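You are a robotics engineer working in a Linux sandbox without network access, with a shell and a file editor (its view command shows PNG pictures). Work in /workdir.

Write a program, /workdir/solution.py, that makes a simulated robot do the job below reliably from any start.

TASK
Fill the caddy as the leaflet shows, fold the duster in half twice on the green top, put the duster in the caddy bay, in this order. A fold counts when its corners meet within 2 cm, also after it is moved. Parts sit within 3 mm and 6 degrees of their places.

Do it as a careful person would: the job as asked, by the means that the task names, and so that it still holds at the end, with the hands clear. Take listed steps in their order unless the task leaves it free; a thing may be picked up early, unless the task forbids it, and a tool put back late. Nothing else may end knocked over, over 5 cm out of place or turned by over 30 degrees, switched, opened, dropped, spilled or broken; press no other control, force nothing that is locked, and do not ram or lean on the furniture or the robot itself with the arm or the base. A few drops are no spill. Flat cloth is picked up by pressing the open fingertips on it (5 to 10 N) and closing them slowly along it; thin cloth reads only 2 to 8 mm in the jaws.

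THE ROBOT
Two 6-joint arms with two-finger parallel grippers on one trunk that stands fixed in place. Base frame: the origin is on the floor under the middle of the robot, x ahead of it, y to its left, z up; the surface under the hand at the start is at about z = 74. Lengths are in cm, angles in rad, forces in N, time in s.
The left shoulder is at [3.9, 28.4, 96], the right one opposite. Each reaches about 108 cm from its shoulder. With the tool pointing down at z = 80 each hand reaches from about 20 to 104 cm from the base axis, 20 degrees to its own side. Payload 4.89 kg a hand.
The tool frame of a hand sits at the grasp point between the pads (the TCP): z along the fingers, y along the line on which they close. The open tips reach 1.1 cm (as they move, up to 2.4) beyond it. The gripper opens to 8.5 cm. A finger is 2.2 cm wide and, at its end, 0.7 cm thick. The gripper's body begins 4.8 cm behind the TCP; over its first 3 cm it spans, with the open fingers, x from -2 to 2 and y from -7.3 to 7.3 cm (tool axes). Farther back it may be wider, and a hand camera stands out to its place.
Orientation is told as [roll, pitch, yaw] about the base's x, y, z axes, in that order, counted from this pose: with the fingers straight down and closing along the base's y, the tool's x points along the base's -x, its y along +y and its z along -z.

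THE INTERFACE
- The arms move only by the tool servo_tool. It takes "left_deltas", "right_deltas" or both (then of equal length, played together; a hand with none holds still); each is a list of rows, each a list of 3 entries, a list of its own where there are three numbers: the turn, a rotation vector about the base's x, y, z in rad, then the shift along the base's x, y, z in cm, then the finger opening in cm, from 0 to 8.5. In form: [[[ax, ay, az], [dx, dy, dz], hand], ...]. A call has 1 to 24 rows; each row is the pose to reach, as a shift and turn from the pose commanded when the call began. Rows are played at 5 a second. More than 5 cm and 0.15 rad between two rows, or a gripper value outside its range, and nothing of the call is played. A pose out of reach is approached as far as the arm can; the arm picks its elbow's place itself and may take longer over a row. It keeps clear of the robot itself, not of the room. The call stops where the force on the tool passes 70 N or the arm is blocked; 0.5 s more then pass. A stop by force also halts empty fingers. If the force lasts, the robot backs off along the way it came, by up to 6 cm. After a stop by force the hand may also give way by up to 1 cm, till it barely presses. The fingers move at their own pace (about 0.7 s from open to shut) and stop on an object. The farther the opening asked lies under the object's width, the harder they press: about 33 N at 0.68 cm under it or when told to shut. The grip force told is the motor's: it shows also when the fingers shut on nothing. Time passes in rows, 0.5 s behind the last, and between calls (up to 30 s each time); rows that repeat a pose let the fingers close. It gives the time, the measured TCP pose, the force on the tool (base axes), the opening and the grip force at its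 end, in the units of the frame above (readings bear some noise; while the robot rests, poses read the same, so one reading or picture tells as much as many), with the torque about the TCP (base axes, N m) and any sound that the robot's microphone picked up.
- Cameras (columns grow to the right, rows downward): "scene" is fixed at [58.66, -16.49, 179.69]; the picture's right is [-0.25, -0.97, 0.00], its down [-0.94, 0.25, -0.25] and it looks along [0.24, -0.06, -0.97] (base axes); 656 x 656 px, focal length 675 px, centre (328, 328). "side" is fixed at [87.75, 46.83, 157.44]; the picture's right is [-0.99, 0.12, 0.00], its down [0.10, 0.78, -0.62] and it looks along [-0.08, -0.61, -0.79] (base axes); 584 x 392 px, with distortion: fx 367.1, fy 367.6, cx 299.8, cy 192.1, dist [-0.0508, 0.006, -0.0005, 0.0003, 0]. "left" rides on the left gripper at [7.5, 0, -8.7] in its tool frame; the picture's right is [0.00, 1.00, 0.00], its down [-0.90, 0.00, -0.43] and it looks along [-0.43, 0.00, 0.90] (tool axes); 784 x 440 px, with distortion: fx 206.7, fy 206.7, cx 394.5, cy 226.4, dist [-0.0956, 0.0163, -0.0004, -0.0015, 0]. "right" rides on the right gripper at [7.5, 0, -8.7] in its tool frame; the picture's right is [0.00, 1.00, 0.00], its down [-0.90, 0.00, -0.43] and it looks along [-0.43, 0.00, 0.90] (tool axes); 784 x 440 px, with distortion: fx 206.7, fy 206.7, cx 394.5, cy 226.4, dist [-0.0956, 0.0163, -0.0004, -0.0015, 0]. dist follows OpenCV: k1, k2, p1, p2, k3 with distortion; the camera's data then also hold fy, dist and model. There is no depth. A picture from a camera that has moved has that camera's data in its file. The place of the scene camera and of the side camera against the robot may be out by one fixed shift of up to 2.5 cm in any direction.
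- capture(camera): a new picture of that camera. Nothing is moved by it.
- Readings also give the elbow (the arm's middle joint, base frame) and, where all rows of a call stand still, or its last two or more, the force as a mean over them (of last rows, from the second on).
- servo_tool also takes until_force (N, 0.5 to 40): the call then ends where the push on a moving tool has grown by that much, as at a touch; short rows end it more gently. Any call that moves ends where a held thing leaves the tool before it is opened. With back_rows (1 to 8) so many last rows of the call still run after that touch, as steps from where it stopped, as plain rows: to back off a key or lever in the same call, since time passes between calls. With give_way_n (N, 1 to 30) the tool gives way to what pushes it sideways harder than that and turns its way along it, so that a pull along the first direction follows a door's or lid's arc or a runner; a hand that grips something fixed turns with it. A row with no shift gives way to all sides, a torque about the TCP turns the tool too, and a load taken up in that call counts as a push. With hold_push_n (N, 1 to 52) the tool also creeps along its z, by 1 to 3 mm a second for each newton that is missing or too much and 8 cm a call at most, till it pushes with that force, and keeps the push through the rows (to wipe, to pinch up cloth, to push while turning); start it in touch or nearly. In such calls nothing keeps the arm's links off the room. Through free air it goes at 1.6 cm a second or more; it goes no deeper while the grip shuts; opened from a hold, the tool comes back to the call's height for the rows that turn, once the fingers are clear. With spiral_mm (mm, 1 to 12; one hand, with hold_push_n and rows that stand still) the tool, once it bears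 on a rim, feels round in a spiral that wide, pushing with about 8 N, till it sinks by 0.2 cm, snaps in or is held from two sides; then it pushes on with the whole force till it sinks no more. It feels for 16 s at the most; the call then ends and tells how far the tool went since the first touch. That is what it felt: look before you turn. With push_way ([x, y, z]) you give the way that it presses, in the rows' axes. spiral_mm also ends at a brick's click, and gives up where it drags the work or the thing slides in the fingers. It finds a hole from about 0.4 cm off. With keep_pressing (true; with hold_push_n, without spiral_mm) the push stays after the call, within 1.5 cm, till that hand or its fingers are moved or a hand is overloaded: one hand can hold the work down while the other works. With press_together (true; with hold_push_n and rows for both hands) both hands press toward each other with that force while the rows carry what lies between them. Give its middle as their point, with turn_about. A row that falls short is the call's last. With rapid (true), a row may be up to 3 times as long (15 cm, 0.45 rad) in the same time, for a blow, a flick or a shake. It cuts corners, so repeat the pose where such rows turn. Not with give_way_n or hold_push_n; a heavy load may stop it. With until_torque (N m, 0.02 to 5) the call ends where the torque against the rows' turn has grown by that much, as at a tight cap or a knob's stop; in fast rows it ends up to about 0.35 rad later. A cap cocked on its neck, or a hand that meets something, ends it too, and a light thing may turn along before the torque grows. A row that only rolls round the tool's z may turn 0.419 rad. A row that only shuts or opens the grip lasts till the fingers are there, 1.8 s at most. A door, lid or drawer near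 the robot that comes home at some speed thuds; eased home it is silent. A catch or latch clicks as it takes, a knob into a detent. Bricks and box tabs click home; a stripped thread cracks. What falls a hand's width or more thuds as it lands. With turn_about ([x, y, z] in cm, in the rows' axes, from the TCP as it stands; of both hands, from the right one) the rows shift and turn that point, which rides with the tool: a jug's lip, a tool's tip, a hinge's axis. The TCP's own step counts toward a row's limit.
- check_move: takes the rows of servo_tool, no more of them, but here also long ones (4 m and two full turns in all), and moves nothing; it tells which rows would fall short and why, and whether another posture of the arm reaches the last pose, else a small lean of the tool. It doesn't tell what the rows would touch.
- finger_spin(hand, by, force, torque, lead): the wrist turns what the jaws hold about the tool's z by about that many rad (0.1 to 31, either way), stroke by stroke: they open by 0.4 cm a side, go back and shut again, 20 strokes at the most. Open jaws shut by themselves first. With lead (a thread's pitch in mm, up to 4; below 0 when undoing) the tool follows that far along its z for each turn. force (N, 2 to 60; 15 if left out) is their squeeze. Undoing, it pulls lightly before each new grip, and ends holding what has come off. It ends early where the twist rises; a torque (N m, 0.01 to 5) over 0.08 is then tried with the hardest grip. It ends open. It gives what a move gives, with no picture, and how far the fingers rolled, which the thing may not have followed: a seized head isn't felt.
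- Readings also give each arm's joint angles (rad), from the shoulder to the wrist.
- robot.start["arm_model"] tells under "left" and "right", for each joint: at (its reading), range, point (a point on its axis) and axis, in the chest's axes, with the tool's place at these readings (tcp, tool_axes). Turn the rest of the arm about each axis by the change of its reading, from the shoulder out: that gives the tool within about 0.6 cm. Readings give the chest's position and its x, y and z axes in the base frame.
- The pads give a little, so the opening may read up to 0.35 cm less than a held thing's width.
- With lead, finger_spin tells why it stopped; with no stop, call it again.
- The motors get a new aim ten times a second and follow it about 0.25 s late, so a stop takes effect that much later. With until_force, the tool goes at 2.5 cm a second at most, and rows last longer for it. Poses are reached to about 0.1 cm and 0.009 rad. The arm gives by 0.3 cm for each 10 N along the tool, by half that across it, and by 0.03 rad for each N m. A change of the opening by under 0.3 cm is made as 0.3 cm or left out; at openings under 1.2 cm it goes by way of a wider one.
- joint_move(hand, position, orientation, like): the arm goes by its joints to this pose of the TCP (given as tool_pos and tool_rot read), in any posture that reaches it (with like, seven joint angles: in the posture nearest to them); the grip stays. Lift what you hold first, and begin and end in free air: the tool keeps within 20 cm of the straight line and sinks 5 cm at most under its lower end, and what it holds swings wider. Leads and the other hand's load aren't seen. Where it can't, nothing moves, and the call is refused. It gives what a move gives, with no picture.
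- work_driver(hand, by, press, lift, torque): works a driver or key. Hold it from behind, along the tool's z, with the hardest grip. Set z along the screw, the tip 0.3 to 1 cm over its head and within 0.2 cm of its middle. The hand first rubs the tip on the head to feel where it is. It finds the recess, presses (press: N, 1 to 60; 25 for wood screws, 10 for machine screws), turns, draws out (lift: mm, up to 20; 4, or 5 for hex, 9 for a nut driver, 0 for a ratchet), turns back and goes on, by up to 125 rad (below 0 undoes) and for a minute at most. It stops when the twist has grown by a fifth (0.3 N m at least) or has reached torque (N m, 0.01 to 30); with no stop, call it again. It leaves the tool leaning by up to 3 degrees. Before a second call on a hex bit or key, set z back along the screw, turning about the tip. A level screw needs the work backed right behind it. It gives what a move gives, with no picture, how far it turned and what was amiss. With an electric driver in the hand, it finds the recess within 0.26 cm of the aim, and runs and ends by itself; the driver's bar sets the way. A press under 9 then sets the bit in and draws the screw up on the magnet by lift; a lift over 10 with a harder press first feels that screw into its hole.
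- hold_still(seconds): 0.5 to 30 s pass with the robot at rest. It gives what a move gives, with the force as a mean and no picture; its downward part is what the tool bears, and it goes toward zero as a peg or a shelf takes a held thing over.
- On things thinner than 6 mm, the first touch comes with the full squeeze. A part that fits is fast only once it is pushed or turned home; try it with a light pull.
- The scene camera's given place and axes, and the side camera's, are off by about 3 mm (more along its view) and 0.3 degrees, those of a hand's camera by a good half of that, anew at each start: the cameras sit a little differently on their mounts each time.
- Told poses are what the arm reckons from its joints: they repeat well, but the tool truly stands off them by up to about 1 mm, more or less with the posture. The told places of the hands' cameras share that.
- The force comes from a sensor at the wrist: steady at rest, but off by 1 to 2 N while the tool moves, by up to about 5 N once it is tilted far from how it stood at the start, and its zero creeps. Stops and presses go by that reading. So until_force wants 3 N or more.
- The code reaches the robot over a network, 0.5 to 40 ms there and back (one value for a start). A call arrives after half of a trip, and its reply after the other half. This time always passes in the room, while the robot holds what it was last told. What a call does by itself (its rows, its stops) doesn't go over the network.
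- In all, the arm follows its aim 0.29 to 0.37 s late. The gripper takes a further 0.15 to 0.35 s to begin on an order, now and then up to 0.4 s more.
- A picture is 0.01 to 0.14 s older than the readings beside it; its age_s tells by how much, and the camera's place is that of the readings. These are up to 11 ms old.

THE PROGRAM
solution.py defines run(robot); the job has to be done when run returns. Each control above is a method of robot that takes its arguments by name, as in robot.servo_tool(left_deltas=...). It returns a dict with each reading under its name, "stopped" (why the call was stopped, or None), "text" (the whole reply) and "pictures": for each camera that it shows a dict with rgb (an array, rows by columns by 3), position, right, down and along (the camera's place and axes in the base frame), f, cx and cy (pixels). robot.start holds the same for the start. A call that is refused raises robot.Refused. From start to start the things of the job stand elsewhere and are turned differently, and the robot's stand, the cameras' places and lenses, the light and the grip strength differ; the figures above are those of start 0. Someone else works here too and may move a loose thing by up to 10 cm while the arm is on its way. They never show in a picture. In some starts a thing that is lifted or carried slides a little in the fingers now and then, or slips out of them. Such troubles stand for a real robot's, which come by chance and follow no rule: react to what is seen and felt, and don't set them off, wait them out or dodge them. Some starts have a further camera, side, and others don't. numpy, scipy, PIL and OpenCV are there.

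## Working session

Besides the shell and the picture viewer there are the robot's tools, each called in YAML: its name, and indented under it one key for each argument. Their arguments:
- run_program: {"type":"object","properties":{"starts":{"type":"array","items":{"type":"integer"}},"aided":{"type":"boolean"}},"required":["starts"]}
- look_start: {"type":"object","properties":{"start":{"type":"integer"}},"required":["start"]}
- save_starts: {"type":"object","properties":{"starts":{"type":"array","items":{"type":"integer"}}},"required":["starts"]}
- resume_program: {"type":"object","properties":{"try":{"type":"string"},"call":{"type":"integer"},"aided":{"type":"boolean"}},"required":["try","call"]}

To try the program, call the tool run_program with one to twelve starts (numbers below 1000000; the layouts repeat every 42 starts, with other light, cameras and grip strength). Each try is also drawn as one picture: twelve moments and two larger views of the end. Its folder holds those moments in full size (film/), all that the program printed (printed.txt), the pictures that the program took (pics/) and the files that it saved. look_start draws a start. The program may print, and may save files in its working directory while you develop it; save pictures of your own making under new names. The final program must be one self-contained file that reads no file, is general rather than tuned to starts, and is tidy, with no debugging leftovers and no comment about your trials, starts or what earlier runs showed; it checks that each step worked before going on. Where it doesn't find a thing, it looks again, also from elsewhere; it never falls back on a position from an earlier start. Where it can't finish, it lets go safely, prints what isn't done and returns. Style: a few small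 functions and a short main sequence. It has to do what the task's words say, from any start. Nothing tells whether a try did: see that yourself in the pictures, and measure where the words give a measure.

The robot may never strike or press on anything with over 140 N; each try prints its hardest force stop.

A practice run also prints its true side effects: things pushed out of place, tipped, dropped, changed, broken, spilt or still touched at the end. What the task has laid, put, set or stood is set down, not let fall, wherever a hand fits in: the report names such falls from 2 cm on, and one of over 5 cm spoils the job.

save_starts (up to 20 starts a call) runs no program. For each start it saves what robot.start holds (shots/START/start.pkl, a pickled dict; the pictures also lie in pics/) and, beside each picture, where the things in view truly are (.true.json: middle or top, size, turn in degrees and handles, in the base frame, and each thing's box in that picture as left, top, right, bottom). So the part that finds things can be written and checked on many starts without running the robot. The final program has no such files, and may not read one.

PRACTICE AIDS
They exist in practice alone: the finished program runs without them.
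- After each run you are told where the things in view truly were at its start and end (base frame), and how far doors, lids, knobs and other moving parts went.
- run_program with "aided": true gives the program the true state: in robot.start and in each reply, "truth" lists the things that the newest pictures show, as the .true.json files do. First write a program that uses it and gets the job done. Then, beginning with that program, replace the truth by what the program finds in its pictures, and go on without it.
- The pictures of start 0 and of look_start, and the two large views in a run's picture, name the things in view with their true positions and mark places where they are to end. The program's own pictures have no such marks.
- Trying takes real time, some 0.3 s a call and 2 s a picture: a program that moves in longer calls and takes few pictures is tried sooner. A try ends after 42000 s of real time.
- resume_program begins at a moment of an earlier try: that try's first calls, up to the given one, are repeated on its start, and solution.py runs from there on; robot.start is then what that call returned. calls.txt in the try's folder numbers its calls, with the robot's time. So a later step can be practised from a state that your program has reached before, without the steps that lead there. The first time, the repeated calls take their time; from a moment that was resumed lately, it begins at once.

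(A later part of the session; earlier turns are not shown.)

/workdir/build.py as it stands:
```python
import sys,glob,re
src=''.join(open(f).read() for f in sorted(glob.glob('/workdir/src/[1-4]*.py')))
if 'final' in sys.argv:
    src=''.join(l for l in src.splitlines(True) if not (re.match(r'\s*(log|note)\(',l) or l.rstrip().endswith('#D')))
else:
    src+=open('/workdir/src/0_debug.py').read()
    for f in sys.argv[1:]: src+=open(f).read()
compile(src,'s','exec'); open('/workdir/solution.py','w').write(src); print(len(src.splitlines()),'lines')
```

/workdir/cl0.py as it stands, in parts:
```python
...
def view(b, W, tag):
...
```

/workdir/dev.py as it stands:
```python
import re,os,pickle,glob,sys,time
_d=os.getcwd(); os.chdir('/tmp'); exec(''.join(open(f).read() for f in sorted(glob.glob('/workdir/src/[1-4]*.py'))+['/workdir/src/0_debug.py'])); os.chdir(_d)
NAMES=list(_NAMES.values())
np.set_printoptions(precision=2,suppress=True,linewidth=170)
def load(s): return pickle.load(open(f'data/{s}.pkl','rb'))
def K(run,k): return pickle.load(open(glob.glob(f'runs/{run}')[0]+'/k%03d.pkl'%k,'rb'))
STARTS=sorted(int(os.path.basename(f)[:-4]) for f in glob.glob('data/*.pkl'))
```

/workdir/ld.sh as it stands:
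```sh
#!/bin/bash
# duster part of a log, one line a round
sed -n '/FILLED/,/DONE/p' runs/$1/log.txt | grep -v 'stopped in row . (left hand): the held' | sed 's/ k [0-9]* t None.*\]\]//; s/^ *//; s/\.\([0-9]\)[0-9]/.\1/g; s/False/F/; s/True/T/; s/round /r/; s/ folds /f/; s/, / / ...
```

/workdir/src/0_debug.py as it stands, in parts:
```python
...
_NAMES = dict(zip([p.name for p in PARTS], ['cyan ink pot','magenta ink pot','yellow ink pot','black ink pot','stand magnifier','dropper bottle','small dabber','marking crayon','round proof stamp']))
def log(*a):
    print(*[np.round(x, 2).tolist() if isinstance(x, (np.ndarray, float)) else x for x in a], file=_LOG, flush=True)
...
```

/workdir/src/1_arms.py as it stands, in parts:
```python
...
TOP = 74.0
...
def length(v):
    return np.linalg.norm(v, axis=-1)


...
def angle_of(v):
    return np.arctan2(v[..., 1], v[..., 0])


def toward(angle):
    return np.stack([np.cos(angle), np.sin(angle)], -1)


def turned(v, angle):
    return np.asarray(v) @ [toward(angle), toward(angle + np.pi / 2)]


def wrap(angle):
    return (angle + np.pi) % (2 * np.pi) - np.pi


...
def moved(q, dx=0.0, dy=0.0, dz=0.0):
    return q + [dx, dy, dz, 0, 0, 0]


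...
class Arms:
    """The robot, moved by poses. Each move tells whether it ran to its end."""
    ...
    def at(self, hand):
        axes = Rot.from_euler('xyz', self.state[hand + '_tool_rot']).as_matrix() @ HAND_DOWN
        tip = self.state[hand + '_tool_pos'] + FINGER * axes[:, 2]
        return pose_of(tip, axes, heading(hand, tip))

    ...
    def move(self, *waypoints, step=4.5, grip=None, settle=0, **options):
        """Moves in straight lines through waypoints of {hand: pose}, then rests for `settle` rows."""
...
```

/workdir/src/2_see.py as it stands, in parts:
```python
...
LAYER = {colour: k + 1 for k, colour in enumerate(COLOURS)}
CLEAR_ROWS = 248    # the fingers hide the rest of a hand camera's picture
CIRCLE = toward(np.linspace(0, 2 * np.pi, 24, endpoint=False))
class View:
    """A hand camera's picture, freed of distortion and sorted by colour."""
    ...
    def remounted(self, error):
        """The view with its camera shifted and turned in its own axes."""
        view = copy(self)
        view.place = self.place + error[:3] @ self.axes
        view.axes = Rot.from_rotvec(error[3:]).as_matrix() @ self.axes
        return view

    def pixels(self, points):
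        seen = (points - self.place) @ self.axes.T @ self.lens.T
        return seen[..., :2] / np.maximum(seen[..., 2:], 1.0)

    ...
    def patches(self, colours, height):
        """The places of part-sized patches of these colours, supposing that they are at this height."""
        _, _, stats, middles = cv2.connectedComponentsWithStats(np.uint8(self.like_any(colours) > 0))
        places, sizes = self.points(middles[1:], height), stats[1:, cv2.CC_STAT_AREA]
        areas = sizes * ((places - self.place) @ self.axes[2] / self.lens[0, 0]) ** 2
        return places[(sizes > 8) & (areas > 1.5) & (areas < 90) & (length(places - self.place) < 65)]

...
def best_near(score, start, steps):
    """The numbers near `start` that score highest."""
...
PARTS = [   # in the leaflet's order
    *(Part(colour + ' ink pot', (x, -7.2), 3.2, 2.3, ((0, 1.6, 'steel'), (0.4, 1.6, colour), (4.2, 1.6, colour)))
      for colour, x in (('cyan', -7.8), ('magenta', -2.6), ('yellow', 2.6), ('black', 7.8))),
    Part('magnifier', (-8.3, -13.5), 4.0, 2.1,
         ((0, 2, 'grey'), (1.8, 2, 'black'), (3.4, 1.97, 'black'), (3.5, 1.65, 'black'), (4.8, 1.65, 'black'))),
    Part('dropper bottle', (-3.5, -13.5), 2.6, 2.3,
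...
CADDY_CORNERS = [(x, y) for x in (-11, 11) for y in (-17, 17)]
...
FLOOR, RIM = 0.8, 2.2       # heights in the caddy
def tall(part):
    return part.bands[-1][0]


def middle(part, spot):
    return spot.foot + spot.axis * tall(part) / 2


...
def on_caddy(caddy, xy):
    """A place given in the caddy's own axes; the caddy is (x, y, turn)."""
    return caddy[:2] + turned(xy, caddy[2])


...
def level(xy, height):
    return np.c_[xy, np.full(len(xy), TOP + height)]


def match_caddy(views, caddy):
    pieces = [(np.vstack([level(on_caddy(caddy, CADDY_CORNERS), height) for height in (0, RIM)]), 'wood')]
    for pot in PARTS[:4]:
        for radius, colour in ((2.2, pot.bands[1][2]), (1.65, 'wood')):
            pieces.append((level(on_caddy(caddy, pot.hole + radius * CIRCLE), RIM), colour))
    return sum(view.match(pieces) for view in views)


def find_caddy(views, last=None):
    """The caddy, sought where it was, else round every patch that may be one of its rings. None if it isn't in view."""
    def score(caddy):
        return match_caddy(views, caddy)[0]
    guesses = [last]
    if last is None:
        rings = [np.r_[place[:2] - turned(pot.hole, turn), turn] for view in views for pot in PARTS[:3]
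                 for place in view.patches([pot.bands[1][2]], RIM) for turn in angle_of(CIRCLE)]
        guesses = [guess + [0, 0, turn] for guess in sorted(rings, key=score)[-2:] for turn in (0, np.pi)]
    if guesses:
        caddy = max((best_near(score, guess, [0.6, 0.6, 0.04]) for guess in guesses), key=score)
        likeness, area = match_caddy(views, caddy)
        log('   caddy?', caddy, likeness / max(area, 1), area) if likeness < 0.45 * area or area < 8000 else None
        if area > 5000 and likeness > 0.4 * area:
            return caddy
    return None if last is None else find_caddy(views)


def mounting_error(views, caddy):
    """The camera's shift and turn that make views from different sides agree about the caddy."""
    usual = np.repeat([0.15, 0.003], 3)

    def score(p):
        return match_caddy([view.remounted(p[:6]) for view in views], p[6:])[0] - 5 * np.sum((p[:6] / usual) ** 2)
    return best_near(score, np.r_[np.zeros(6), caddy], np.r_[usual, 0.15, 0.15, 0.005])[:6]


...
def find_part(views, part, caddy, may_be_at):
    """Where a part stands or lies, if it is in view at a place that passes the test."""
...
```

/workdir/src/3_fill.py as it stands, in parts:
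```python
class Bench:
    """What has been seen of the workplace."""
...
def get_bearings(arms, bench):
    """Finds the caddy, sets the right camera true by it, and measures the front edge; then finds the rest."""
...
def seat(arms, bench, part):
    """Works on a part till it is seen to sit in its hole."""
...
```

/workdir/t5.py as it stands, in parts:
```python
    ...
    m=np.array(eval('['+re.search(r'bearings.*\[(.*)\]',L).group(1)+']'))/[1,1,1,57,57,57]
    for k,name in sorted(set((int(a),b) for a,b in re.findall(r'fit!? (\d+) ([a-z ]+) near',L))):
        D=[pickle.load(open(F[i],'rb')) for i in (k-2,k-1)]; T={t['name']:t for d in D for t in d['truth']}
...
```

run_program:
  starts: [8,19,2,18]
  aided: true

```text
start 8: the program ran to its end; ended at 972 s after 482 calls; force stops 0; side effects: none; picture: runs/044_start8/film.png
truly, at the start (base frame, cm): caddy middle [82.4, -54.6, 75.1], turned -85.0 degrees; cyan ink pot middle [90.4, -34.5, 76.1], turned -45.0 degrees; magenta ink pot middle [91.6, 5.4, 76.1], turned 38.0 degrees; yellow ink pot middle [68.9, -26.8, 76.1], turned 134.0 degrees; black ink pot middle [83.8, -19.8, 76.1], turned -70.0 degrees; stand magnifier middle [67.8, -15.5, 76.4], turned 70.0 degrees; dropper bottle middle [81.9, -6.5, 77.5], turned 37.0 degrees; small dabber middle [87.4, -11.3, 76.6], turned 85.0 degrees; round proof stamp middle [90.6, -6.2, 76.5], turned 80.0 degrees; marking crayon middle [74.6, -8.9, 76.3], turned 17.0 degrees; duster middle [79.0, 24.3, 76.2], its own corners [[81.0, 23.0, 74.1], [83.8, 19.7, 75.8], [69.5, 27.7, 74.1], [80.0, 35.4, 74.1]], 22% lying open; green top top [92.0, -10.0, 74.0], turned -90.0 degrees; caddy bay top [88.4, -54.1, 74.8], turned -85.0 degrees
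truly, at the end (base frame, cm): caddy middle [82.5, -54.8, 75.1], turned -85.0 degrees; cyan ink pot middle [74.6, -47.7, 76.9], turned 3.0 degrees; magenta ink pot middle [75.1, -52.8, 76.9], turned -32.0 degrees; yellow ink pot middle [75.5, -58.1, 76.9], turned 90.0 degrees; black ink pot middle [76.0, -63.2, 76.9], turned -124.0 degrees; stand magnifier middle [68.4, -47.8, 77.2], turned 46.0 degrees; dropper bottle middle [68.8, -52.5, 78.3], turned -77.0 degrees; small dabber middle [69.0, -56.3, 77.4], turned 8.0 degrees; round proof stamp middle [69.8, -64.4, 77.3], turned 30.0 degrees; marking crayon middle [69.4, -59.8, 77.1], turned -89.0 degrees; duster middle [87.9, -53.2, 75.4], its own corners [[79.9, -47.4, 74.9], [80.4, -47.4, 75.5], [80.2, -47.5, 75.4], [79.8, -47.9, 75.3]], 26% lying open; green top top [92.0, -10.0, 74.0], turned -90.0 degrees; caddy bay top [88.5, -54.3, 74.8], turned -85.0 degrees

start 19: the program ran to its end; ended at 981 s after 513 calls; force stops 0; side effects: none; picture: runs/044_start19/film.png
truly, at the start (base frame, cm): caddy middle [73.8, -51.4, 75.1], turned -93.0 degrees; cyan ink pot middle [90.4, -3.1, 76.1], turned -29.0 degrees; magenta ink pot middle [77.0, -14.7, 76.1], turned -28.0 degrees; yellow ink pot middle [61.1, -30.0, 76.1], turned 154.0 degrees; black ink pot middle [86.1, -30.2, 76.1], turned 171.0 degrees; stand magnifier middle [74.1, -27.1, 76.4], turned -29.0 degrees; dropper bottle middle [68.9, -19.1, 77.5], turned -2.0 degrees; small dabber middle [91.1, -23.9, 76.6], turned -99.0 degrees; round proof stamp middle [85.2, -14.1, 76.5], turned -36.0 degrees; marking crayon middle [67.7, -29.3, 76.3], turned 149.0 degrees; duster middle [74.4, 12.6, 76.3], its own corners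 [[76.2, 11.8, 74.1], [82.0, 8.0, 74.1], [65.2, 14.1, 74.1], [74.7, 22.7, 74.1]], 24% lying open; green top top [87.0, -20.0, 74.0], turned -90.0 degrees; caddy bay top [79.8, -51.8, 74.8], turned -93.0 degrees
truly, at the end (base frame, cm): caddy middle [74.0, -51.7, 75.1], turned -93.0 degrees; cyan ink pot middle [67.2, -43.6, 76.9], turned -9.0 degrees; magenta ink pot middle [67.0, -48.8, 76.9], turned -95.0 degrees; yellow ink pot middle [66.7, -53.9, 76.9], turned 99.0 degrees; black ink pot middle [66.5, -59.2, 76.9], turned 119.0 degrees; stand magnifier middle [61.0, -42.7, 77.2], turned -50.0 degrees; dropper bottle middle [60.7, -47.6, 78.3], turned -121.0 degrees; small dabber middle [60.6, -51.4, 77.4], turned -178.0 degrees; round proof stamp middle [60.1, -59.5, 77.3], turned -82.0 degrees; marking crayon middle [60.4, -54.9, 77.1], turned 52.0 degrees; duster middle [79.3, -50.5, 75.2], its own corners [[72.3, -43.8, 74.9], [72.2, -43.7, 75.1], [72.4, -43.7, 75.2], [73.0, -43.5, 75.3]], 27% lying open; green top top [87.0, -20.0, 74.0], turned -90.0 degrees; caddy bay top [80.1, -51.9, 74.8], turned -93.0 degrees

start 2: the program ran to its end; ended at 989 s after 519 calls; force stops 0; side effects: none; picture: runs/044_start2/film.png
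truly, at the start (base frame, cm): caddy middle [83.9, -47.4, 75.1], turned -86.0 degrees; cyan ink pot middle [71.0, -30.3, 76.1], turned 61.0 degrees; magenta ink pot middle [72.6, -16.4, 76.1], turned 177.0 degrees; yellow ink pot middle [97.0, -22.8, 76.1], turned -171.0 degrees; black ink pot middle [90.3, -16.6, 76.1], turned -110.0 degrees; stand magnifier middle [77.5, -9.0, 76.4], turned 23.0 degrees; dropper bottle middle [93.6, -3.6, 77.5], turned -48.0 degrees; small dabber middle [93.8, -28.1, 76.6], turned -13.0 degrees; round proof stamp middle [82.0, -25.4, 76.5], turned 23.0 degrees; marking crayon middle [90.2, -8.5, 76.3], turned -142.0 degrees; duster middle [71.6, 15.8, 76.3], its own corners [[74.1, 14.4, 74.1], [78.5, 9.5, 74.1], [66.1, 16.9, 74.1], [67.4, 25.2, 74.1]], 19% lying open; green top top [92.0, -10.0, 74.0], turned -90.0 degrees; caddy bay top [90.0, -47.0, 74.8], turned -86.0 degrees
truly, at the end (base frame, cm): caddy middle [83.9, -47.4, 75.1], turned -86.0 degrees; cyan ink pot middle [76.2, -40.2, 76.9], turned 108.0 degrees; magenta ink pot middle [76.6, -45.3, 76.9], turned 119.0 degrees; yellow ink pot middle [77.0, -50.5, 76.9], turned 138.0 degrees; black ink pot middle [77.3, -55.7, 76.9], turned -165.0 degrees; stand magnifier middle [70.0, -40.0, 77.2], turned -2.0 degrees; dropper bottle middle [70.3, -44.8, 78.3], turned -158.0 degrees; small dabber middle [70.4, -48.7, 77.4], turned -85.0 degrees; round proof stamp middle [71.0, -56.7, 77.3], turned -3.0 degrees; marking crayon middle [70.7, -52.2, 77.1], turned 111.0 degrees; duster middle [89.2, -45.9, 75.1], its own corners [[81.4, -39.7, 75.1], [81.5, -39.7, 74.9], [82.4, -39.7, 75.4], [81.7, -39.9, 75.2]], 27% lying open; green top top [92.0, -10.0, 74.0],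 turned -90.0 degrees; caddy bay top [90.0, -47.0, 74.8], turned -86.0 degrees

start 18: the program ran to its end; ended at 906 s after 455 calls; force stops 0; side effects: none; picture: runs/044_start18/film.png
truly, at the start (base frame, cm): caddy middle [91.0, -37.5, 75.1], turned -175.0 degrees; cyan ink pot middle [68.6, -16.4, 76.1], turned 66.0 degrees; magenta ink pot middle [79.6, 7.5, 76.1], turned -118.0 degrees; yellow ink pot middle [79.2, -3.8, 76.1], turned 61.0 degrees; black ink pot middle [70.6, -25.2, 76.1], turned -110.0 degrees; stand magnifier middle [85.5, -5.5, 76.4], turned -72.0 degrees; dropper bottle middle [89.7, -14.4, 77.5], turned -82.0 degrees; small dabber middle [71.2, -11.0, 76.6], turned 116.0 degrees; round proof stamp middle [98.9, -13.4, 76.5], turned 129.0 degrees; marking crayon middle [104.8, -9.8, 76.3], turned 101.0 degrees; duster middle [85.6, 31.9, 76.4], its own corners [[88.1, 32.6, 74.1], [94.3, 28.8, 75.0], [77.6, 33.7, 74.1], [84.2, 43.0, 74.1]], 23% lying open; green top top [97.0, -5.0, 74.0], turned -90.0 degrees; caddy bay top [91.5, -43.6, 74.8], turned -175.0 degrees
truly, at the end (base frame, cm): caddy middle [91.3, -37.8, 75.1], turned -176.0 degrees; cyan ink pot middle [98.6, -30.1, 76.9], turned 24.0 degrees; magenta ink pot middle [93.4, -30.5, 76.9], turned -175.0 degrees; yellow ink pot middle [88.3, -30.8, 76.9], turned 6.0 degrees; black ink pot middle [83.0, -31.1, 76.9], turned -141.0 degrees; stand magnifier middle [98.7, -23.8, 77.2], turned -49.0 degrees; dropper bottle middle [93.8, -24.2, 78.3], turned -68.0 degrees; small dabber middle [90.1, -24.4, 77.4], turned 115.0 degrees; round proof stamp middle [82.0, -25.0, 77.3], turned 123.0 degrees; marking crayon middle [86.5, -24.7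, 77.1], turned 93.0 degrees; duster middle [90.8, -43.0, 75.2], its own corners [[83.7, -36.5, 75.4], [83.4, -36.9, 74.9], [83.0, -36.9, 75.1], [83.4, -36.5, 75.2]], 27% lying open; green top top [97.0, -5.0, 74.0], turned -90.0 degrees; caddy bay top [91.6, -43.9, 74.8], turned -176.0 degrees
```

```bash
cd /workdir; cp -r src old/src_044; grep -v "far" runs/044_start19/log.txt | sed -n '1,/FILLED/p' | grep -v "^  fit [0-9]" | cut -c1-170 | head -20; for s in 8 19 2 18; do echo "== $s"; ./ld.sh 044_start$s | cut -c1-170; done
```

```text
bearings 51.32 51.03 [73.68, -51.42, -1.62] [0.03, 0.14, -0.19, 0.09, -0.09, -0.01]
 37.1
   grip 2.53
  fit! 38 magnifier near 0.69 [60.76, -42.6, 74.8] True err [-0.04, -0.2, 0.0] 0
   caddy? [73.84, -51.47, -1.62] 0.44 42715.0
   spiral [0.05, -0.05, -0.39]
   caddy? [73.88, -51.44, -1.62] 0.42 50587.0
   caddy? [73.88, -51.4, -1.61] 0.4 61247.0
   caddy? [73.92, -51.38, -1.62] 0.35 34063.0
   caddy? [73.92, -51.39, -1.62] 0.35 34056.0
   caddy? [73.92, -51.4, -1.62] 0.36 35178.0
   caddy? [73.92, -51.4, -1.62] 0.36 35194.0
   caddy? [73.89, -51.41, -1.62] 0.35 34460.0
   caddy? [73.9, -51.41, -1.62] 0.35 34411.0
   spiral [0.07, -0.3, -0.06]
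   caddy? [74.11, -51.62, -1.61] 0.38 81771.0
   caddy? [74.11, -51.61, -1.61] 0.38 81786.0
  fit! 96 stamp near 0.91 [60.03, -59.21, 74.8] True err [-0.07, 0.29, 0.0] 0
FILLED 542.1
== 8
FILLED 401.7
r0f0 0.2;slid [58.7 4.5] -0.3 14.5 F
r1f0 0.2
r2f0 0.2;slid [60.9 1.8] 0.0 20.1 F;scoop failed [0.0 0.3 0.9 -2.1];scooped 0.3;scoop failed [0.0 0.5 -1.8 1.0];scoop failed [0.0 0.6 -1.8 1.2]
r3f0 0.3;slid [60.0 2.0] 0.0 18.4 F;scooped 0.3;scooped 0.4;stretched 21.0 [0.4 0.3]
r4f0 0.5;slid [59.9 1.9] 0.0 21.3 F;scooped 0.3;scooped 0.2;stretched 19.8 [0.2 0.2]
r5f0 0.8;slid [60.2 2.0] -0.0 29.1 T;scooped 0.2 0.2
r6f1 0.5;slid [60.1 1.5] 0.0 14.3 T;scooped 0.3 0.2
r7f2 0.2;slid [60.0 1.9] -0.0 0 T;scooped 0.4
r8f2 0.2;DONE 926.6;
== 19
FILLED 542.1
r0f0 0.2;slid [61.0 8.0] -1.7 15.9 F;slid [54.7 2.0] 0.0 16.4 F;scooped 0.2;scooped 0.4;stretched 14.9 [0.2 0.2]
r1f0 0.8;slid [54.8 -1.8] 0.2 25.9 F;slid [54.7 1.2] 0.0 25.9 F;scooped 0.2;scooped 0.1;stretched 23.0 [0.1 0.2]
r2f0 1.0;scooped 0.2 0.2
r3f1 0.5;slid [55.0 1.1] 0.0 14.6 T;scooped 0.2 0.2
r4f2 0.2;slid [54.8 2.2] -0.0 0 T;scooped 0.5
r5f2 0.2;DONE 936.8;
== 2
FILLED 338.4
r0f0 0.1;slid [58.2 4.5] 0.0 14.4 F
r1f0 0.2
r2f0 0.2;slid [69.7 0.9] 2.8 20.5 F;slid [59.6 -0.2] 0.2 19.3 F;slid [59.8 1.3] 0.1 19.4 F;scooped 0.3;scooped 0.3;stretched 25.2 [0.3 0.2]
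r3f0 0.5;slid [60.6 2.5] -0.0 29.2 F;scooped 0.1;scoop failed [0.0 -3.0 1.0 2.2];scooped 0.2;stretched 25.4 [0.2 0.1]
r4f0 0.4;slid [60.5 1.4] 0.0 20.7 F;scooped 0.3;scooped 0.1;stretched 24.8 [0.1 0.3]
r5f0 0.5;slid [60.1 2.2] -0.0 29.7 F;scooped 0.2;scooped 0.2
r6f0 0.7;slid [60.1 1.9] -0.0 28.9 T;scooped 0.2 0.1
r7f1 0.5;slid [60.1 1.3] 0.0 14.4 T;scooped 0.2 0.2
r8f2 0.2;slid [59.8 2.1] -0.0 0 T;scooped 0.4
r9f2 0.2;DONE 944.4;
== 18
FILLED 374.8
r0f0 0.2;slid [65.6 4.1] 0.1 18.3 F;slid [65.0 4.6] -0.0 19.0 F;scooped 0.1;scoop failed [0.0 2.2 1.4 0.0]
r1f0 0.3;slid [65.3 4.1] 0.1 14.1 F;slid [64.6 4.1] 0.1 13.9 F;scooped 0.1;scooped 0.4;stretched 11.1 [0.3 0.1]
r2f0 0.6;slid [65.8 0.7] 0.2 29.6 F;slid [64.8 3.9] 0.0 29.6 F;scooped 0.2;scooped 0.1
r3f0 0.8;scooped 0.2 0.2
r4f1 0.5;slid [64.8 3.4] 0.0 14.4 T;scooped 0.2 0.2
r5f2 0.2;slid [64.9 4.6] -0.0 0 T;scooped 0.4
r6f2 0.2;DONE 861.9;
```

```bash
cd /workdir && grep -B1 -A1 "caddy?.* 0.3[0-9] " runs/044_start19/log.txt | grep fit | cut -c1-60; for d in runs/04[24]* runs/039*; do echo -n "${d#runs/}:$(grep 'caddy?' $d/log.txt | awk '$NF>8000{print $(NF-1)}' | sort -n | head -2 | tr '\n' ',') "; done; cat > t22.py <<'E'
exec(open('dev.py').read())
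ims=[]
for a in sys.argv[1:]:
    run,ks=a.split(':')
    for k in map(int,ks.split(',')):
        d=K(run,k); v=View(d['pic'])
        im=cv2.undistort(d['pic']['rgb'],v.lens,np.asarray(d['pic']['dist']))[:CLEAR_ROWS,:,::-1].copy()
        l=np.uint8(127+127*v.likeness[LAYER['wood']])[...,None].repeat(3,2)
        ims.append(np.hstack([im,l]))
        t=[t for t in d['truth'] if t['name']=='caddy'][0]; c=np.r_[t['centre'][:2],np.radians(t['yaw'])]
        m=np.zeros(l.shape[:2],np.uint8); cv2.fillConvexPoly(m,cv2.convexHull(np.int32(v.pixels(level(on_caddy(c,CADDY_CORNERS),RIM)))),1)
        print(k,np.percentile(v.shade[m>0],[25,50,75],axis=0).T.ravel())
cv2.imwrite('v/m.png',cv2.resize(np.vstack(ims),None,fx=.6,fy=.6,interpolation=cv2.INTER_AREA))
E
echo; python t22.py 044_start19:60,96
```

```text
  fit 91 stamp near 0.91 [85.17, -14.16, 74.0] True err [-0.
  fit! 96 stamp near 0.91 [60.03, -59.21, 74.8] True err [-0
  fit! 115 cyan ink pot near 0.62 [67.02, -43.29, 74.8] True
  fit 121 black ink pot near 0.56 [66.48, -59.09, 74.8] True
  fit 123 magnifier near 0.72 [60.93, -42.72, 74.8] True err
  fit 125 dropper bottle near 1.07 [60.71, -47.51, 74.8] Tru
  fit 127 dabber near 0.93 [60.53, -51.31, 74.8] True err [-
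  fit 129 crayon near 0.96 [60.37, -54.91, 74.8] True err [-
  fit 131 stamp near 0.99 [60.16, -59.4, 74.8] True err [0.0
042_start10:0.36,0.36, 042_start11: 042_start12:0.32,0.32, 042_start13:0.33,0.33, 042_start16:0.28,0.28, 042_start17:0.36,0.36, 042_start19: 042_start8:0.33,0.33, 044_start18: 044_start19:0.32,0.32, 044_start2:0.33,0.33, 044_start8:0.33,0.33, 039_start1:0.27,0.27, 039_start14: 039_start15: 039_start18: 039_start2:0.34,0.34, 039_start4: 039_start5: 039_start6: Traceback (most recent call last):
  File "/workdir/t22.py", line 12, in <module>
    print(k,np.percentile(v.shade[m>0],[25,50,75],axis=0).T.ravel())
            ~~~~~~~~~~~~~^^^^^^^^^^^^^^^^^^^^^^^^^^^^^^^^
    return _quantile_unchecked(
        a, q, axis, out, overwrite_input, method, keepdims, weights)
    return _ureduce(a,
                    func=_quantile_ureduce_func,
    ...<5 lines>...
                    overwrite_input=overwrite_input,
                    method=method)
    r = func(a, **kwargs)
    result = _quantile(arr,
                       quantiles=q,
    ...<2 lines>...
                       out=out,
                       weights=wgt)
    slices_having_nans = np.isnan(arr[-1, ...])
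                                  ~~~^^^^^^^^^
IndexError: index -1 is out of bounds for axis 0 with size 0
```

View /workdir/v/m.png

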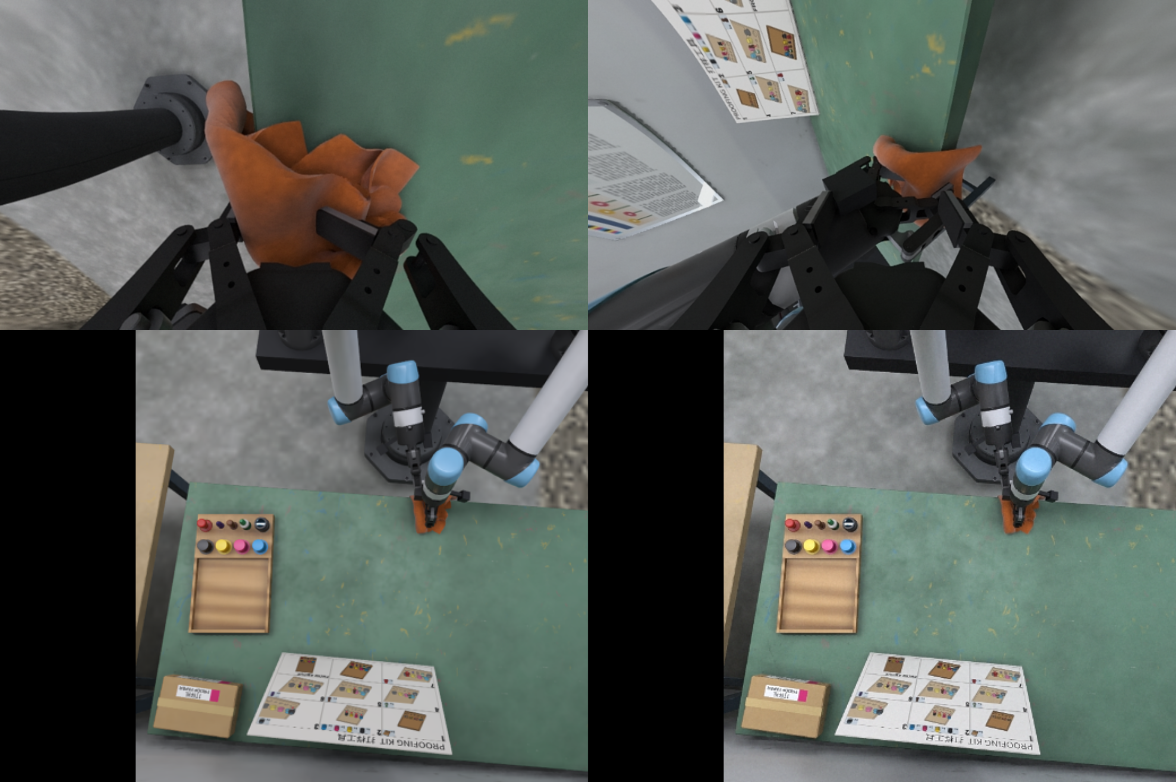

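```bash
cd /workdir && cat > t23.py <<'E'
exec(open('dev.py').read())
from multiprocessing import Pool
H=np.array([p.hole for p in PARTS])
def one(d):
    rng=np.random.default_rng(1)
    run=os.path.basename(d); L=open(d+'/log.txt').read(); m=re.search(r'bearings (\S+) (\S+) (\[.*?\]) (\[.*?\])',L)
    caddy=np.array(eval(m[3])); mount=np.array(eval(m[4]))/[1,1,1,57,57,57]; out=[]
    for k,name in re.findall(r'fit!? (\d+) (.*?) near.*74\.8\]',L)[3::2]:
        k=int(k)
        for js in ((k-1,k),(k-2,)):
            ks=[K(run,j) for j in js]; t=[t for t in ks[-1]['truth'] if t['name']=='caddy']
            if not t or ks[0]['hand']!='right': continue
            c=np.r_[t[0]['centre'][:2],np.radians(t[0]['yaw'])]
            views=[View(j['pic']).remounted(mount) for j in ks]
            for far in (0,1):
                g=c+(np.r_[rng.uniform(3,10)*toward(rng.uniform(0,7)),0] if far else rng.normal(0,1,3)*[.2,.2,.01])
                f=best_near(lambda c:match_caddy(views,c)[0],g,[.6,.6,.04]); l,a=match_caddy(views,f)
                out.append((far,len(js),l/max(a,1),a,length(on_caddy(f,H)-on_caddy(c,H)).max()))
    return out
with Pool(2) as P: R=np.array(sum(P.map(one,sys.argv[1:],1),[]))
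n=R[R[:,0]==0]
for lo,hi in((-1,.2),(.2,.3),(.3,.4),(.4,.5),(.5,.6),(.6,1)):
    s=n[(n[:,2]>lo)&(n[:,2]<=hi)]; print(lo,hi,len(s),len(s) and np.percentile(s[:,4],[50,90,100]))
w=R[(R[:,0]==1)&(R[:,4]>1)]; print(len(w),(R[:,0]==1).sum(),np.sort(w[:,2]),w[np.argsort(w[:,2]),4])
E
time python t23.py runs/042_start{8,10,12,13,16,17} runs/044_start{19,2} runs/039_start1
```

```text
-1 0.2 0 0
0.2 0.3 6 [0.22 0.25 0.25]
0.3 0.4 34 [0.15 0.23 0.24]
0.4 0.5 33 [0.14 0.21 0.25]
0.5 0.6 12 [0.12 0.18 0.19]
0.6 1 59 [0.12 0.2  0.25]
55 144 [-0.02  0.    0.02  0.03  0.05  0.07  0.08  0.08  0.08  0.09  0.1   0.1   0.16  0.17  0.19  0.19  0.22  0.22  0.23  0.24  0.25  0.25  0.26  0.27  0.27  0.27  0.27  0.27
  0.29  0.29  0.3   0.3   0.31  0.32  0.32  0.32  0.32  0.32  0.33  0.34  0.34  0.37  0.39  0.4   0.4   0.41  0.41  0.48  0.6   0.67  0.73  0.74  0.74  0.76  0.79] [12.22 14.75 14.6   6.92 10.68  6.28  7.37  5.17  5.82  8.3   6.26  8.45 12.07 13.06 12.41 10.43  5.51 12.34 10.64 11.43  3.58  3.85  3.66  9.75  4.89 10.36 10.88  9.9
  3.79  9.24 10.55  8.8   8.65 13.31  3.64  9.97 14.73  6.39 10.82 10.87 11.95  3.94 10.62 14.06 15.41 12.    4.88 15.14 13.42  8.74 13.88 13.2  14.02 13.6  13.77]
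real	0m23.950s
user	0m44.035s
sys	0m0.803s
```

```bash
cd /workdir && python - <<'E'
import re
p='/workdir/src/2_see.py'; s=open(p).read()
i=s.index("def find_caddy("); j=s.index("def mounting_error(")
s=s[:i]+'''def find_caddy(views, last=None):
    """The caddy, sought where it was and round every patch that may be one of its rings. None if it isn't in view."""
    def score(caddy):
        return match_caddy(views, caddy)[0]

    def rating(caddy):
        """A caddy that has stayed in its place needs less proof, for its parts may hide much of it."""
        stayed = last is not None and length(caddy[:2] - last[:2]) < 1.5 and abs(wrap(caddy[2] - last[2])) < 0.1
        return match_caddy(views, caddy) @ [[1, 0], [0.15 * stayed, 1]]
    rings = [np.r_[place[:2] - turned(pot.hole, turn), turn] for view in views for pot in PARTS[:3]
             for place in view.patches([pot.bands[1][2]], RIM) for turn in angle_of(CIRCLE)]
    guesses = [guess + [0, 0, turn] for guess in sorted(rings, key=score)[-2:] for turn in (0, np.pi)]
    fits = [best_near(score, guess, [0.6, 0.6, 0.04]) for guess in [last, *guesses] if guess is not None]
    if fits:
        caddy = max(fits, key=lambda fit: rating(fit)[0])
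        likeness, area = rating(caddy)
        log('   caddy?', caddy, likeness / max(area, 1), area) if likeness < 0.42 * area or area < 8000 else None
        if area > 5000 and likeness > 0.38 * area:
            return caddy
    return None


'''+s[j:]
open(p,'w').write(s)
s=open('/workdir/t23.py').read()
s=s.replace("f=best_near(lambda c:match_caddy(views,c)[0],g,[.6,.6,.04]); l,a=match_caddy(views,f)","f=find_caddy(views,g); l,a=(-.5,1) if f is None else match_caddy(views,f); f=g if f is None else f")
open('/workdir/t23.py','w').write(s)
E
time python t23.py runs/042_start{8,10,12,13,16,17} runs/044_start{19,2} runs/039_start1
```

```text
-1 0.2 0 0
0.2 0.3 6 [0.22 0.26 0.27]
0.3 0.4 34 [0.15 0.23 0.24]
0.4 0.5 33 [0.14 0.2  0.25]
0.5 0.6 12 [0.12 0.18 0.19]
0.6 1 59 [0.13 0.21 0.29]
36 144 [-0.5 -0.5 -0.5 -0.5 -0.5 -0.5 -0.5 -0.5 -0.5 -0.5 -0.5 -0.5 -0.5 -0.5 -0.5 -0.5 -0.5 -0.5 -0.5 -0.5 -0.5 -0.5 -0.5 -0.5 -0.5 -0.5 -0.5 -0.5 -0.5 -0.5 -0.5 -0.5 -0.5
 -0.5 -0.5 -0.5] [8.44 8.62 8.04 8.64 8.79 8.44 8.62 8.04 8.64 8.79 8.44 8.62 8.64 8.62 8.04 8.64 5.96 8.79 8.62 8.44 8.62 8.04 8.64 5.96 8.79 8.44 8.62 8.04 8.64 5.96 8.79 8.62 8.04
 8.64 5.96 8.79]
real	1m33.386s
user	2m55.569s
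sys	0m0.471s
```

```bash
cd /workdir && python - <<'E'
p='/workdir/src/2_see.py'; s=open(p).read()
i=s.index("def find_caddy("); j=s.index("def mounting_error(")
s=s[:i]+'''def find_caddy(views, last=None):
    """The caddy, sought where it was and round every patch that may be one of its rings. None if it isn't in view."""
    def score(caddy):
        return match_caddy(views, caddy)[0]
    rings = [np.r_[place[:2] - turned(pot.hole, turn), turn] for view in views for pot in PARTS[:3]
             for place in view.patches([pot.bands[1][2]], RIM) for turn in angle_of(CIRCLE)]
    guesses = [guess + [0, 0, turn] for guess in sorted(rings, key=score)[-2:] for turn in (0, np.pi)]
    fits = [best_near(score, guess, [0.6, 0.6, 0.04]) for guess in [last, *guesses] if guess is not None]
    if not fits:
        return None
    caddy = max(fits, key=score)
    likeness, area = match_caddy(views, caddy)
    log('   caddy?', caddy, likeness / max(area, 1), area) if likeness < 0.3 * area or area < 8000 else None
    needed = 0.4 if last is None else 0.2   # later on, its parts hide much of it
    return caddy if area > 5000 and likeness > needed * area else None


'''+s[j:]
open(p,'w').write(s)
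s=open('/workdir/t23.py').read()
s=s.replace(r"near.*74\.8\]',L)[3::2]",r"near',L)").replace("for js in ((k-1,k),(k-2,)):","for js in [(k-1,k),(k-2,)][:1+bool(re.search(r'fit!? %d .*74\.8\]'%k,L.split('FILLED')[0]))]:").replace("for far in (0,1):","p=[t for t in ks[-1]['truth'] if t['name']==_NAMES[name]]\n            if len(js)==2 and (not p or length(p[0]['centre'][:2]-c[:2])>20): continue\n            for far in (0,1)[:1+(k%4==0)]:")
open('/workdir/t23.py','w').write(s)
E
time python t23.py runs/042_start{8,10,11,12,13,16,17} runs/044_start{19,2,18} runs/039_start{1,4,5,6,14,15} 2>&1 | tail -9
```

```text
-1 0.2 0 0
0.2 0.3 6 [0.16 0.24 0.25]
0.3 0.4 39 [0.15 0.21 0.24]
0.4 0.5 51 [0.14 0.21 0.26]
0.5 0.6 43 [0.16 0.26 0.32]
0.6 1 294 [0.14 0.24 0.44]
0 112 [] []<stdin>:23: SyntaxWarning: invalid escape sequence '\.'

real	3m33.212s
user	6m58.065s
sys	0m2.042s
```

```bash
cd /workdir && grep capture runs/042_start19/calls.txt | sed -n '12p;31p'; cat > x4.py <<'E'

def run(robot):
    arms, bench = Arms(robot), Bench()
    arms.move({'right': moved(arms.at('right'), dz=14)})
    get_bearings(arms, bench)
    seat(arms, bench, PARTS[0])
E
python build.py x4.py
```

```text
36 69.9 s capture
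108 191.7 s capture
1161 lines
```

resume_program:
  try: "042_start19"
  call: 108
  aided: true

```text
start 19: the program ran to its end; ended at 326 s after 68 calls; force stops 0; side effects: none; picture: runs/045_start19/film.png
truly, at the start (base frame, cm): caddy middle [73.8, -51.4, 75.1], turned -93.0 degrees; cyan ink pot middle [90.4, -3.1, 76.1], turned -29.0 degrees; magenta ink pot middle [77.0, -14.7, 76.1], turned -28.0 degrees; yellow ink pot middle [61.1, -30.0, 76.1], turned 154.0 degrees; black ink pot middle [86.1, -30.2, 76.1], turned 171.0 degrees; stand magnifier middle [74.1, -27.1, 76.4], turned -29.0 degrees; dropper bottle middle [68.9, -19.1, 77.5], turned -2.0 degrees; small dabber middle [91.1, -23.9, 76.6], turned -99.0 degrees; round proof stamp middle [85.2, -14.1, 76.5], turned -36.0 degrees; marking crayon middle [67.7, -29.3, 76.3], turned 149.0 degrees; duster middle [74.4, 12.6, 76.3], its own corners [[76.2, 11.8, 74.1], [82.0, 8.0, 74.1], [65.2, 14.1, 74.1], [74.7, 22.7, 74.1]], 24% lying open; green top top [87.0, -20.0, 74.0], turned -90.0 degrees; caddy bay top [79.8, -51.8, 74.8], turned -93.0 degrees
truly, at the end (base frame, cm): caddy middle [73.8, -51.4, 75.1], turned -93.0 degrees; cyan ink pot middle [66.9, -43.3, 76.9], turned 101.0 degrees; magenta ink pot middle [77.0, -14.7, 76.1], turned -28.0 degrees; yellow ink pot middle [61.1, -30.0, 76.1], turned 154.0 degrees; black ink pot middle [86.1, -30.2, 76.1], turned 171.0 degrees; stand magnifier middle [74.1, -27.1, 76.4], turned -29.0 degrees; dropper bottle middle [68.9, -19.1, 77.5], turned -2.0 degrees; small dabber middle [91.1, -23.9, 76.6], turned -99.0 degrees; round proof stamp middle [85.2, -14.1, 76.5], turned -36.0 degrees; marking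 crayon middle [67.7, -29.3, 76.3], turned 149.0 degrees; duster middle [74.4, 12.6, 76.3], its own corners [[76.2, 11.8, 74.1], [82.0, 8.0, 74.1], [65.2, 14.1, 74.1], [74.7, 22.7, 74.1]], 24% lying open; green top top [87.0, -20.0, 74.0], turned -90.0 degrees; caddy bay top [79.8, -51.8, 74.8], turned -93.0 degrees; leaflet middle [107.6, -24.4, 87.3], turned -98.0 degrees
```

resume_program:
  try: "042_start19"
  call: 36
  aided: true

```text
start 19: the program ran to its end; ended at 181 s after 55 calls; force stops 0; side effects: none; picture: runs/046_start19/film.png
truly, at the start (base frame, cm): caddy middle [73.8, -51.4, 75.1], turned -93.0 degrees; cyan ink pot middle [90.4, -3.1, 76.1], turned -29.0 degrees; magenta ink pot middle [77.0, -14.7, 76.1], turned -28.0 degrees; yellow ink pot middle [61.1, -30.0, 76.1], turned 154.0 degrees; black ink pot middle [86.1, -30.2, 76.1], turned 171.0 degrees; stand magnifier middle [74.1, -27.1, 76.4], turned -29.0 degrees; dropper bottle middle [68.9, -19.1, 77.5], turned -2.0 degrees; small dabber middle [91.1, -23.9, 76.6], turned -99.0 degrees; round proof stamp middle [85.2, -14.1, 76.5], turned -36.0 degrees; marking crayon middle [67.7, -29.3, 76.3], turned 149.0 degrees; duster middle [74.4, 12.6, 76.3], its own corners [[76.2, 11.8, 74.1], [82.0, 8.0, 74.1], [65.2, 14.1, 74.1], [74.7, 22.7, 74.1]], 24% lying open; green top top [87.0, -20.0, 74.0], turned -90.0 degrees; caddy bay top [79.8, -51.8, 74.8], turned -93.0 degrees
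truly, at the end (base frame, cm): caddy middle [73.7, -51.4, 75.1], turned -93.0 degrees; cyan ink pot middle [66.9, -43.3, 76.9], turned -121.0 degrees; magenta ink pot middle [77.0, -14.7, 76.1], turned -28.0 degrees; yellow ink pot middle [61.1, -30.0, 76.1], turned 154.0 degrees; black ink pot middle [86.1, -30.2, 76.1], turned 171.0 degrees; stand magnifier middle [74.1, -27.1, 76.4], turned -29.0 degrees; dropper bottle middle [68.9, -19.1, 77.5], turned -2.0 degrees; small dabber middle [91.1, -23.9, 76.6], turned -99.0 degrees; round proof stamp middle [85.2, -14.1, 76.5], turned -36.0 degrees; marking crayon middle [67.7, -29.3, 76.3], turned 149.0 degrees; duster middle [74.4, 12.6, 76.3], its own corners [[76.2, 11.8, 74.1], [82.0, 8.0, 74.1], [65.2, 14.1, 74.1], [74.7, 22.7, 74.1]], 24% lying open; green top top [87.0, -20.0, 74.0], turned -90.0 degrees; caddy bay top [79.8, -51.7, 74.8], turned -93.0 degrees; leaflet middle [107.6, -24.4, 87.3], turned -98.0 degrees
```

```bash
cd /workdir && for r in 045 046; do grep -v "far" runs/${r}_start19/log.txt | tail -n +2 | cut -c1-170 | head -20; grep "cyan.*far" runs/${r}_start19/log.txt | head -3; echo; done
```

```text
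  fit! 11 cyan ink pot near 0.88 [59.44, -8.46, 78.21] [0.06, 0.03, -1.0] err [0.07, -0.0, 0.02] 180
   right pick 0.85 [58.85, -8.66, 75.14, 0.35, -0.82, -0.3] -0.87 3.2 aside [58.65, -7.77, 75.01, 0.36, 0.65, 0.25]
  fit! 13 cyan ink pot near 0.83 [55.81, -8.89, 75.5] [0.93, 0.37, -0.03] err [-0.04, -0.01, -0.16] 90
   right pick 0.85 [58.16, -7.95, 75.14, 0.38, -0.81, -0.32] -0.87 3.2 aside [58.65, -7.77, 76.71, 0.36, 0.65, 0.25]
  fit 15 cyan ink pot near 0.86 [58.14, -7.96, 74.0] True err [-0.06, 0.04, 0.0] 0
  fit 18 cyan ink pot near 0.64 [66.94, -43.3, 74.8] True err [0.04, -0.0, -0.0] 0
  fit! 9 cyan ink pot far 0.79 [60.06, -8.49, 78.94] [-0.11, -0.0, -0.99] err [0.33, -0.1, 0.75] 180

  fit! 11 cyan ink pot near 0.8 [80.49, -10.51, 75.8] [-0.87, 0.47, -0.12] err [0.05, -0.03, -0.06] 90
   right pick 0.21 [78.28, -9.32, 75.14, 2.65, 0.77, -0.41] -0.87 3.2 aside [58.64, -7.77, 76.71, 0.36, 0.65, 0.25]
  fit 13 cyan ink pot near 0.85 [58.34, -7.91, 74.0] True err [0.04, -0.01, 0.0] 0
  fit 16 cyan ink pot near 0.64 [66.91, -43.3, 74.8] True err [0.01, 0.0, -0.0] 0
  fit! 9 cyan ink pot far 0.76 [80.62, -10.83, 75.98] [-0.87, 0.47, -0.18] err [0.2, -0.35, -0.01] 90
```

```bash
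cd /workdir && cat > t24.py <<'E'
exec(open('dev.py').read())
from multiprocessing import Pool
def one(d):
    run=os.path.basename(d); L=open(d+'/log.txt').read(); m=re.search(r'bearings (\S+) (\S+) (\[.*?\]) (\[.*?\])',L)
    caddy=np.array(eval(m[3])); mount=np.array(eval(m[4]))/[1,1,1,57,57,57]; out=[]
    for phase,part in enumerate(L.split('FILLED')):
      for k,name in re.findall(r'fit!? (\d+) (.*?) near.*74\.8\]',part):
        k=int(k); p=[p for p in PARTS if p.name==name][0]; ks=[K(run,j) for j in (k-1,k)]
        views=[View(j['pic']).remounted(mount*(j['hand']=='right')) for j in ks]
        c2=find_caddy(views,caddy); caddy=caddy if c2 is None else c2
        others=[o for o in PARTS if o!=p] if phase else PARTS[:PARTS.index(p)]
        s=find_part(views,p,caddy,lambda q:length(q-on_caddy(caddy,p.hole))<13 and not any(length(q-on_caddy(caddy,o.hole))<2 for o in others))
        r=_T['rated']; rs=[q for q,sp in r if sp.foot[2]==TOP+FLOOR][0]; ro=max([q for q,sp in r if sp.foot[2]!=TOP+FLOOR and (rs<=.55 or length(sp.foot[:2]-on_caddy(caddy,p.hole))<4)],default=0)
        out.append((PARTS.index(p),phase,rs,rs-ro,s is not None and s.foot[2]==TOP+FLOOR))
    return out
with Pool(2) as P: R=np.array(sum(P.map(one,sys.argv[1:],1),[]))
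for i,p in enumerate(PARTS):
    s=R[R[:,0]==i]; print(p.name[:5],len(s),int(s[:,4].sum()),np.sort(s[:,2])[:4],np.sort(s[:,3])[:4])
E
time python t24.py runs/042_start{8,10,11,12,13,16,17} runs/044_start{19,2,18} runs/039_start{1,4,5,6,14,15} runs/038*
```

```text
cyan  37 37 [0.58 0.61 0.62 0.62] [0.03 0.04 0.04 0.06]
magen 37 37 [0.67 0.68 0.7  0.71] [0.07 0.07 0.08 0.08]
yello 37 37 [0.61 0.62 0.66 0.67] [0.07 0.07 0.07 0.08]
black 37 37 [0.55 0.56 0.56 0.58] [0.06 0.06 0.06 0.06]
magni 37 37 [0.65 0.66 0.66 0.66] [0.14 0.15 0.15 0.16]
dropp 36 36 [1.01 1.04 1.05 1.06] [0.09 0.13 0.14 0.15]
dabbe 36 36 [0.77 0.8  0.81 0.81] [0.09 0.11 0.12 0.14]
crayo 36 36 [0.93 0.94 0.94 0.95] [0.17 0.18 0.18 0.19]
stamp 36 36 [0.96 0.97 0.97 0.98] [0.16 0.16 0.17 0.17]
real	3m32.934s
user	6m57.687s
sys	0m1.112s
```

```bash
cd /workdir && cat > t25.py <<'E'
exec(open('dev.py').read())
from multiprocessing import Pool
def one(d):
    if not os.path.exists(d+'/log.txt'): return []
    run=os.path.basename(d); L=open(d+'/log.txt').read(); m=re.search(r'bearings (\S+) (\S+) (\[.*?\]) (\[.*?\])',L)
    if not m: return []
    caddy=np.array(eval(m[3])); mount=np.array(eval(m[4]))/[1,1,1,57,57,57]; out=[]
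    for k,name in re.findall(r'fit!? (\d+) (.*?) near',L):
        k=int(k); p=[p for p in PARTS if p.name==name][0]; b=K(run,k)
        t=[t for t in b['truth'] if t['name']==_NAMES[name]]
        if not t: continue
        t=t[0]; c=np.array(t['centre']); dz=c[2]-TOP-FLOOR-tall(p)/2
        bad=abs(dz)>0.2 or t['tilt']>5
        if length(c[:2]-on_caddy(caddy,p.hole))>3.5 or not (bad or (name[0:2]=='cy' and run>'042')): continue
        views=[View(j['pic']).remounted(mount*(j['hand']=='right')) for j in (K(run,k-1),b)]
        c2=find_caddy(views,caddy); caddy=caddy if c2 is None else c2
        s=find_part(views,p,caddy,lambda q:length(q-on_caddy(caddy,p.hole))<13 and not any(length(q-on_caddy(caddy,o.hole))<2 for o in PARTS[:PARTS.index(p)]))
        r=_T['rated']; rs,ss=[x for x in r if x[1].foot[2]==TOP+FLOOR][0]; ro,so=max([x for x in r if x[1].foot[2]!=TOP+FLOOR],key=lambda x:x[0])
        out.append((run[:3]+run[9:],k,name[:4],'BAD' if bad else 'ok','dz %.1f'%dz,t['tilt'],'%.2f %.2f'%(rs,ro),middle(p,so)-middle(p,ss),'%.0f'%np.degrees(np.arccos(min(1,so.axis[2])))))
    return out
with Pool(2) as P:
    for r in sum(P.map(one,sys.argv[1:],1),[]): print(*r)
E
time python t25.py runs/0[2-4]*
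```

```text
03118 54 yell BAD dz 0.6 44 0.49 0.57 [-0.8  -0.04  0.68] 42
04210 22 cyan ok dz 0.0 0 0.68 0.60 [ 0.11 -0.08 -1.25] 81
04210 92 cyan ok dz 0.0 0 0.67 0.57 [-0.03 -0.02 -0.44] 4
04211 14 cyan ok dz 0.0 0 0.72 0.60 [ 0.01 -0.   -0.31] 2
04211 84 cyan ok dz 0.0 0 0.69 0.61 [ 0.43  0.02 -0.27] 10
04212 14 cyan ok dz 0.0 0 0.66 0.60 [ 0.08  0.16 -0.91] 82
04212 79 cyan ok dz 0.0 0 0.65 0.59 [ 0.12  0.21 -0.96] 80
04213 14 cyan ok dz 0.0 0 0.64 0.54 [ 0.04  0.05 -0.51] 1
04213 73 cyan ok dz 0.0 0 0.61 0.58 [ 0.09  0.15 -1.2 ] 80
04216 14 cyan ok dz 0.0 0 0.65 0.55 [ 0.21  0.01 -0.4 ] 7
04216 56 stam BAD dz 0.5 30 0.69 0.88 [-0.84  0.23  0.27] 28
04216 84 cyan ok dz 0.0 0 0.62 0.53 [ 0.37  0.05 -0.39] 12
04217 18 cyan ok dz 0.0 0 0.72 0.62 [ 0.15  0.15 -1.07] 79
04217 83 cyan ok dz 0.0 0 0.72 0.60 [ 0.02  0.05 -0.27] 1
0428 14 cyan ok dz 0.0 0 0.66 0.60 [ 0.17  0.15 -1.09] 79
0428 82 cyan ok dz 0.0 0 0.64 0.58 [ 0.19  0.15 -1.03] 79
04418 14 cyan ok dz 0.0 0 0.79 0.68 [ 0.01 -0.07 -0.22] 3
04418 80 cyan ok dz 0.0 0 0.78 0.66 [ 0.12 -0.12 -0.17] 5
04419 14 cyan ok dz 0.0 0 0.65 0.61 [ 0.09  0.09 -1.16] 80
04419 115 cyan ok dz 0.0 0 0.63 0.59 [ 0.1   0.09 -1.03] 81
0442 14 cyan ok dz 0.0 0 0.66 0.60 [ 0.15  0.11 -1.13] 80
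0442 89 cyan ok dz 0.0 0 0.65 0.54 [ 0.06 -0.04 -0.36] 3
0448 14 cyan ok dz 0.0 0 0.65 0.55 [ 0.09  0.01 -0.47] 2
0448 48 dabb BAD dz 0.4 12 0.74 0.77 [ 0.07 -0.37  0.53] 11
0448 51 dabb BAD dz 0.3 11 0.77 0.77 [ 0.03 -0.35  0.55] 10
0448 86 cyan ok dz 0.0 0 0.64 0.53 [-0.44  0.11  1.4 ] 0
04519 18 cyan ok dz 0.0 0 0.64 0.60 [ 0.15  0.05 -1.18] 79
04619 16 cyan ok dz 0.0 0 0.64 0.61 [ 0.23  0.29 -0.98] 90
real	0m18.555s
user	0m34.748s
sys	0m0.667s
```

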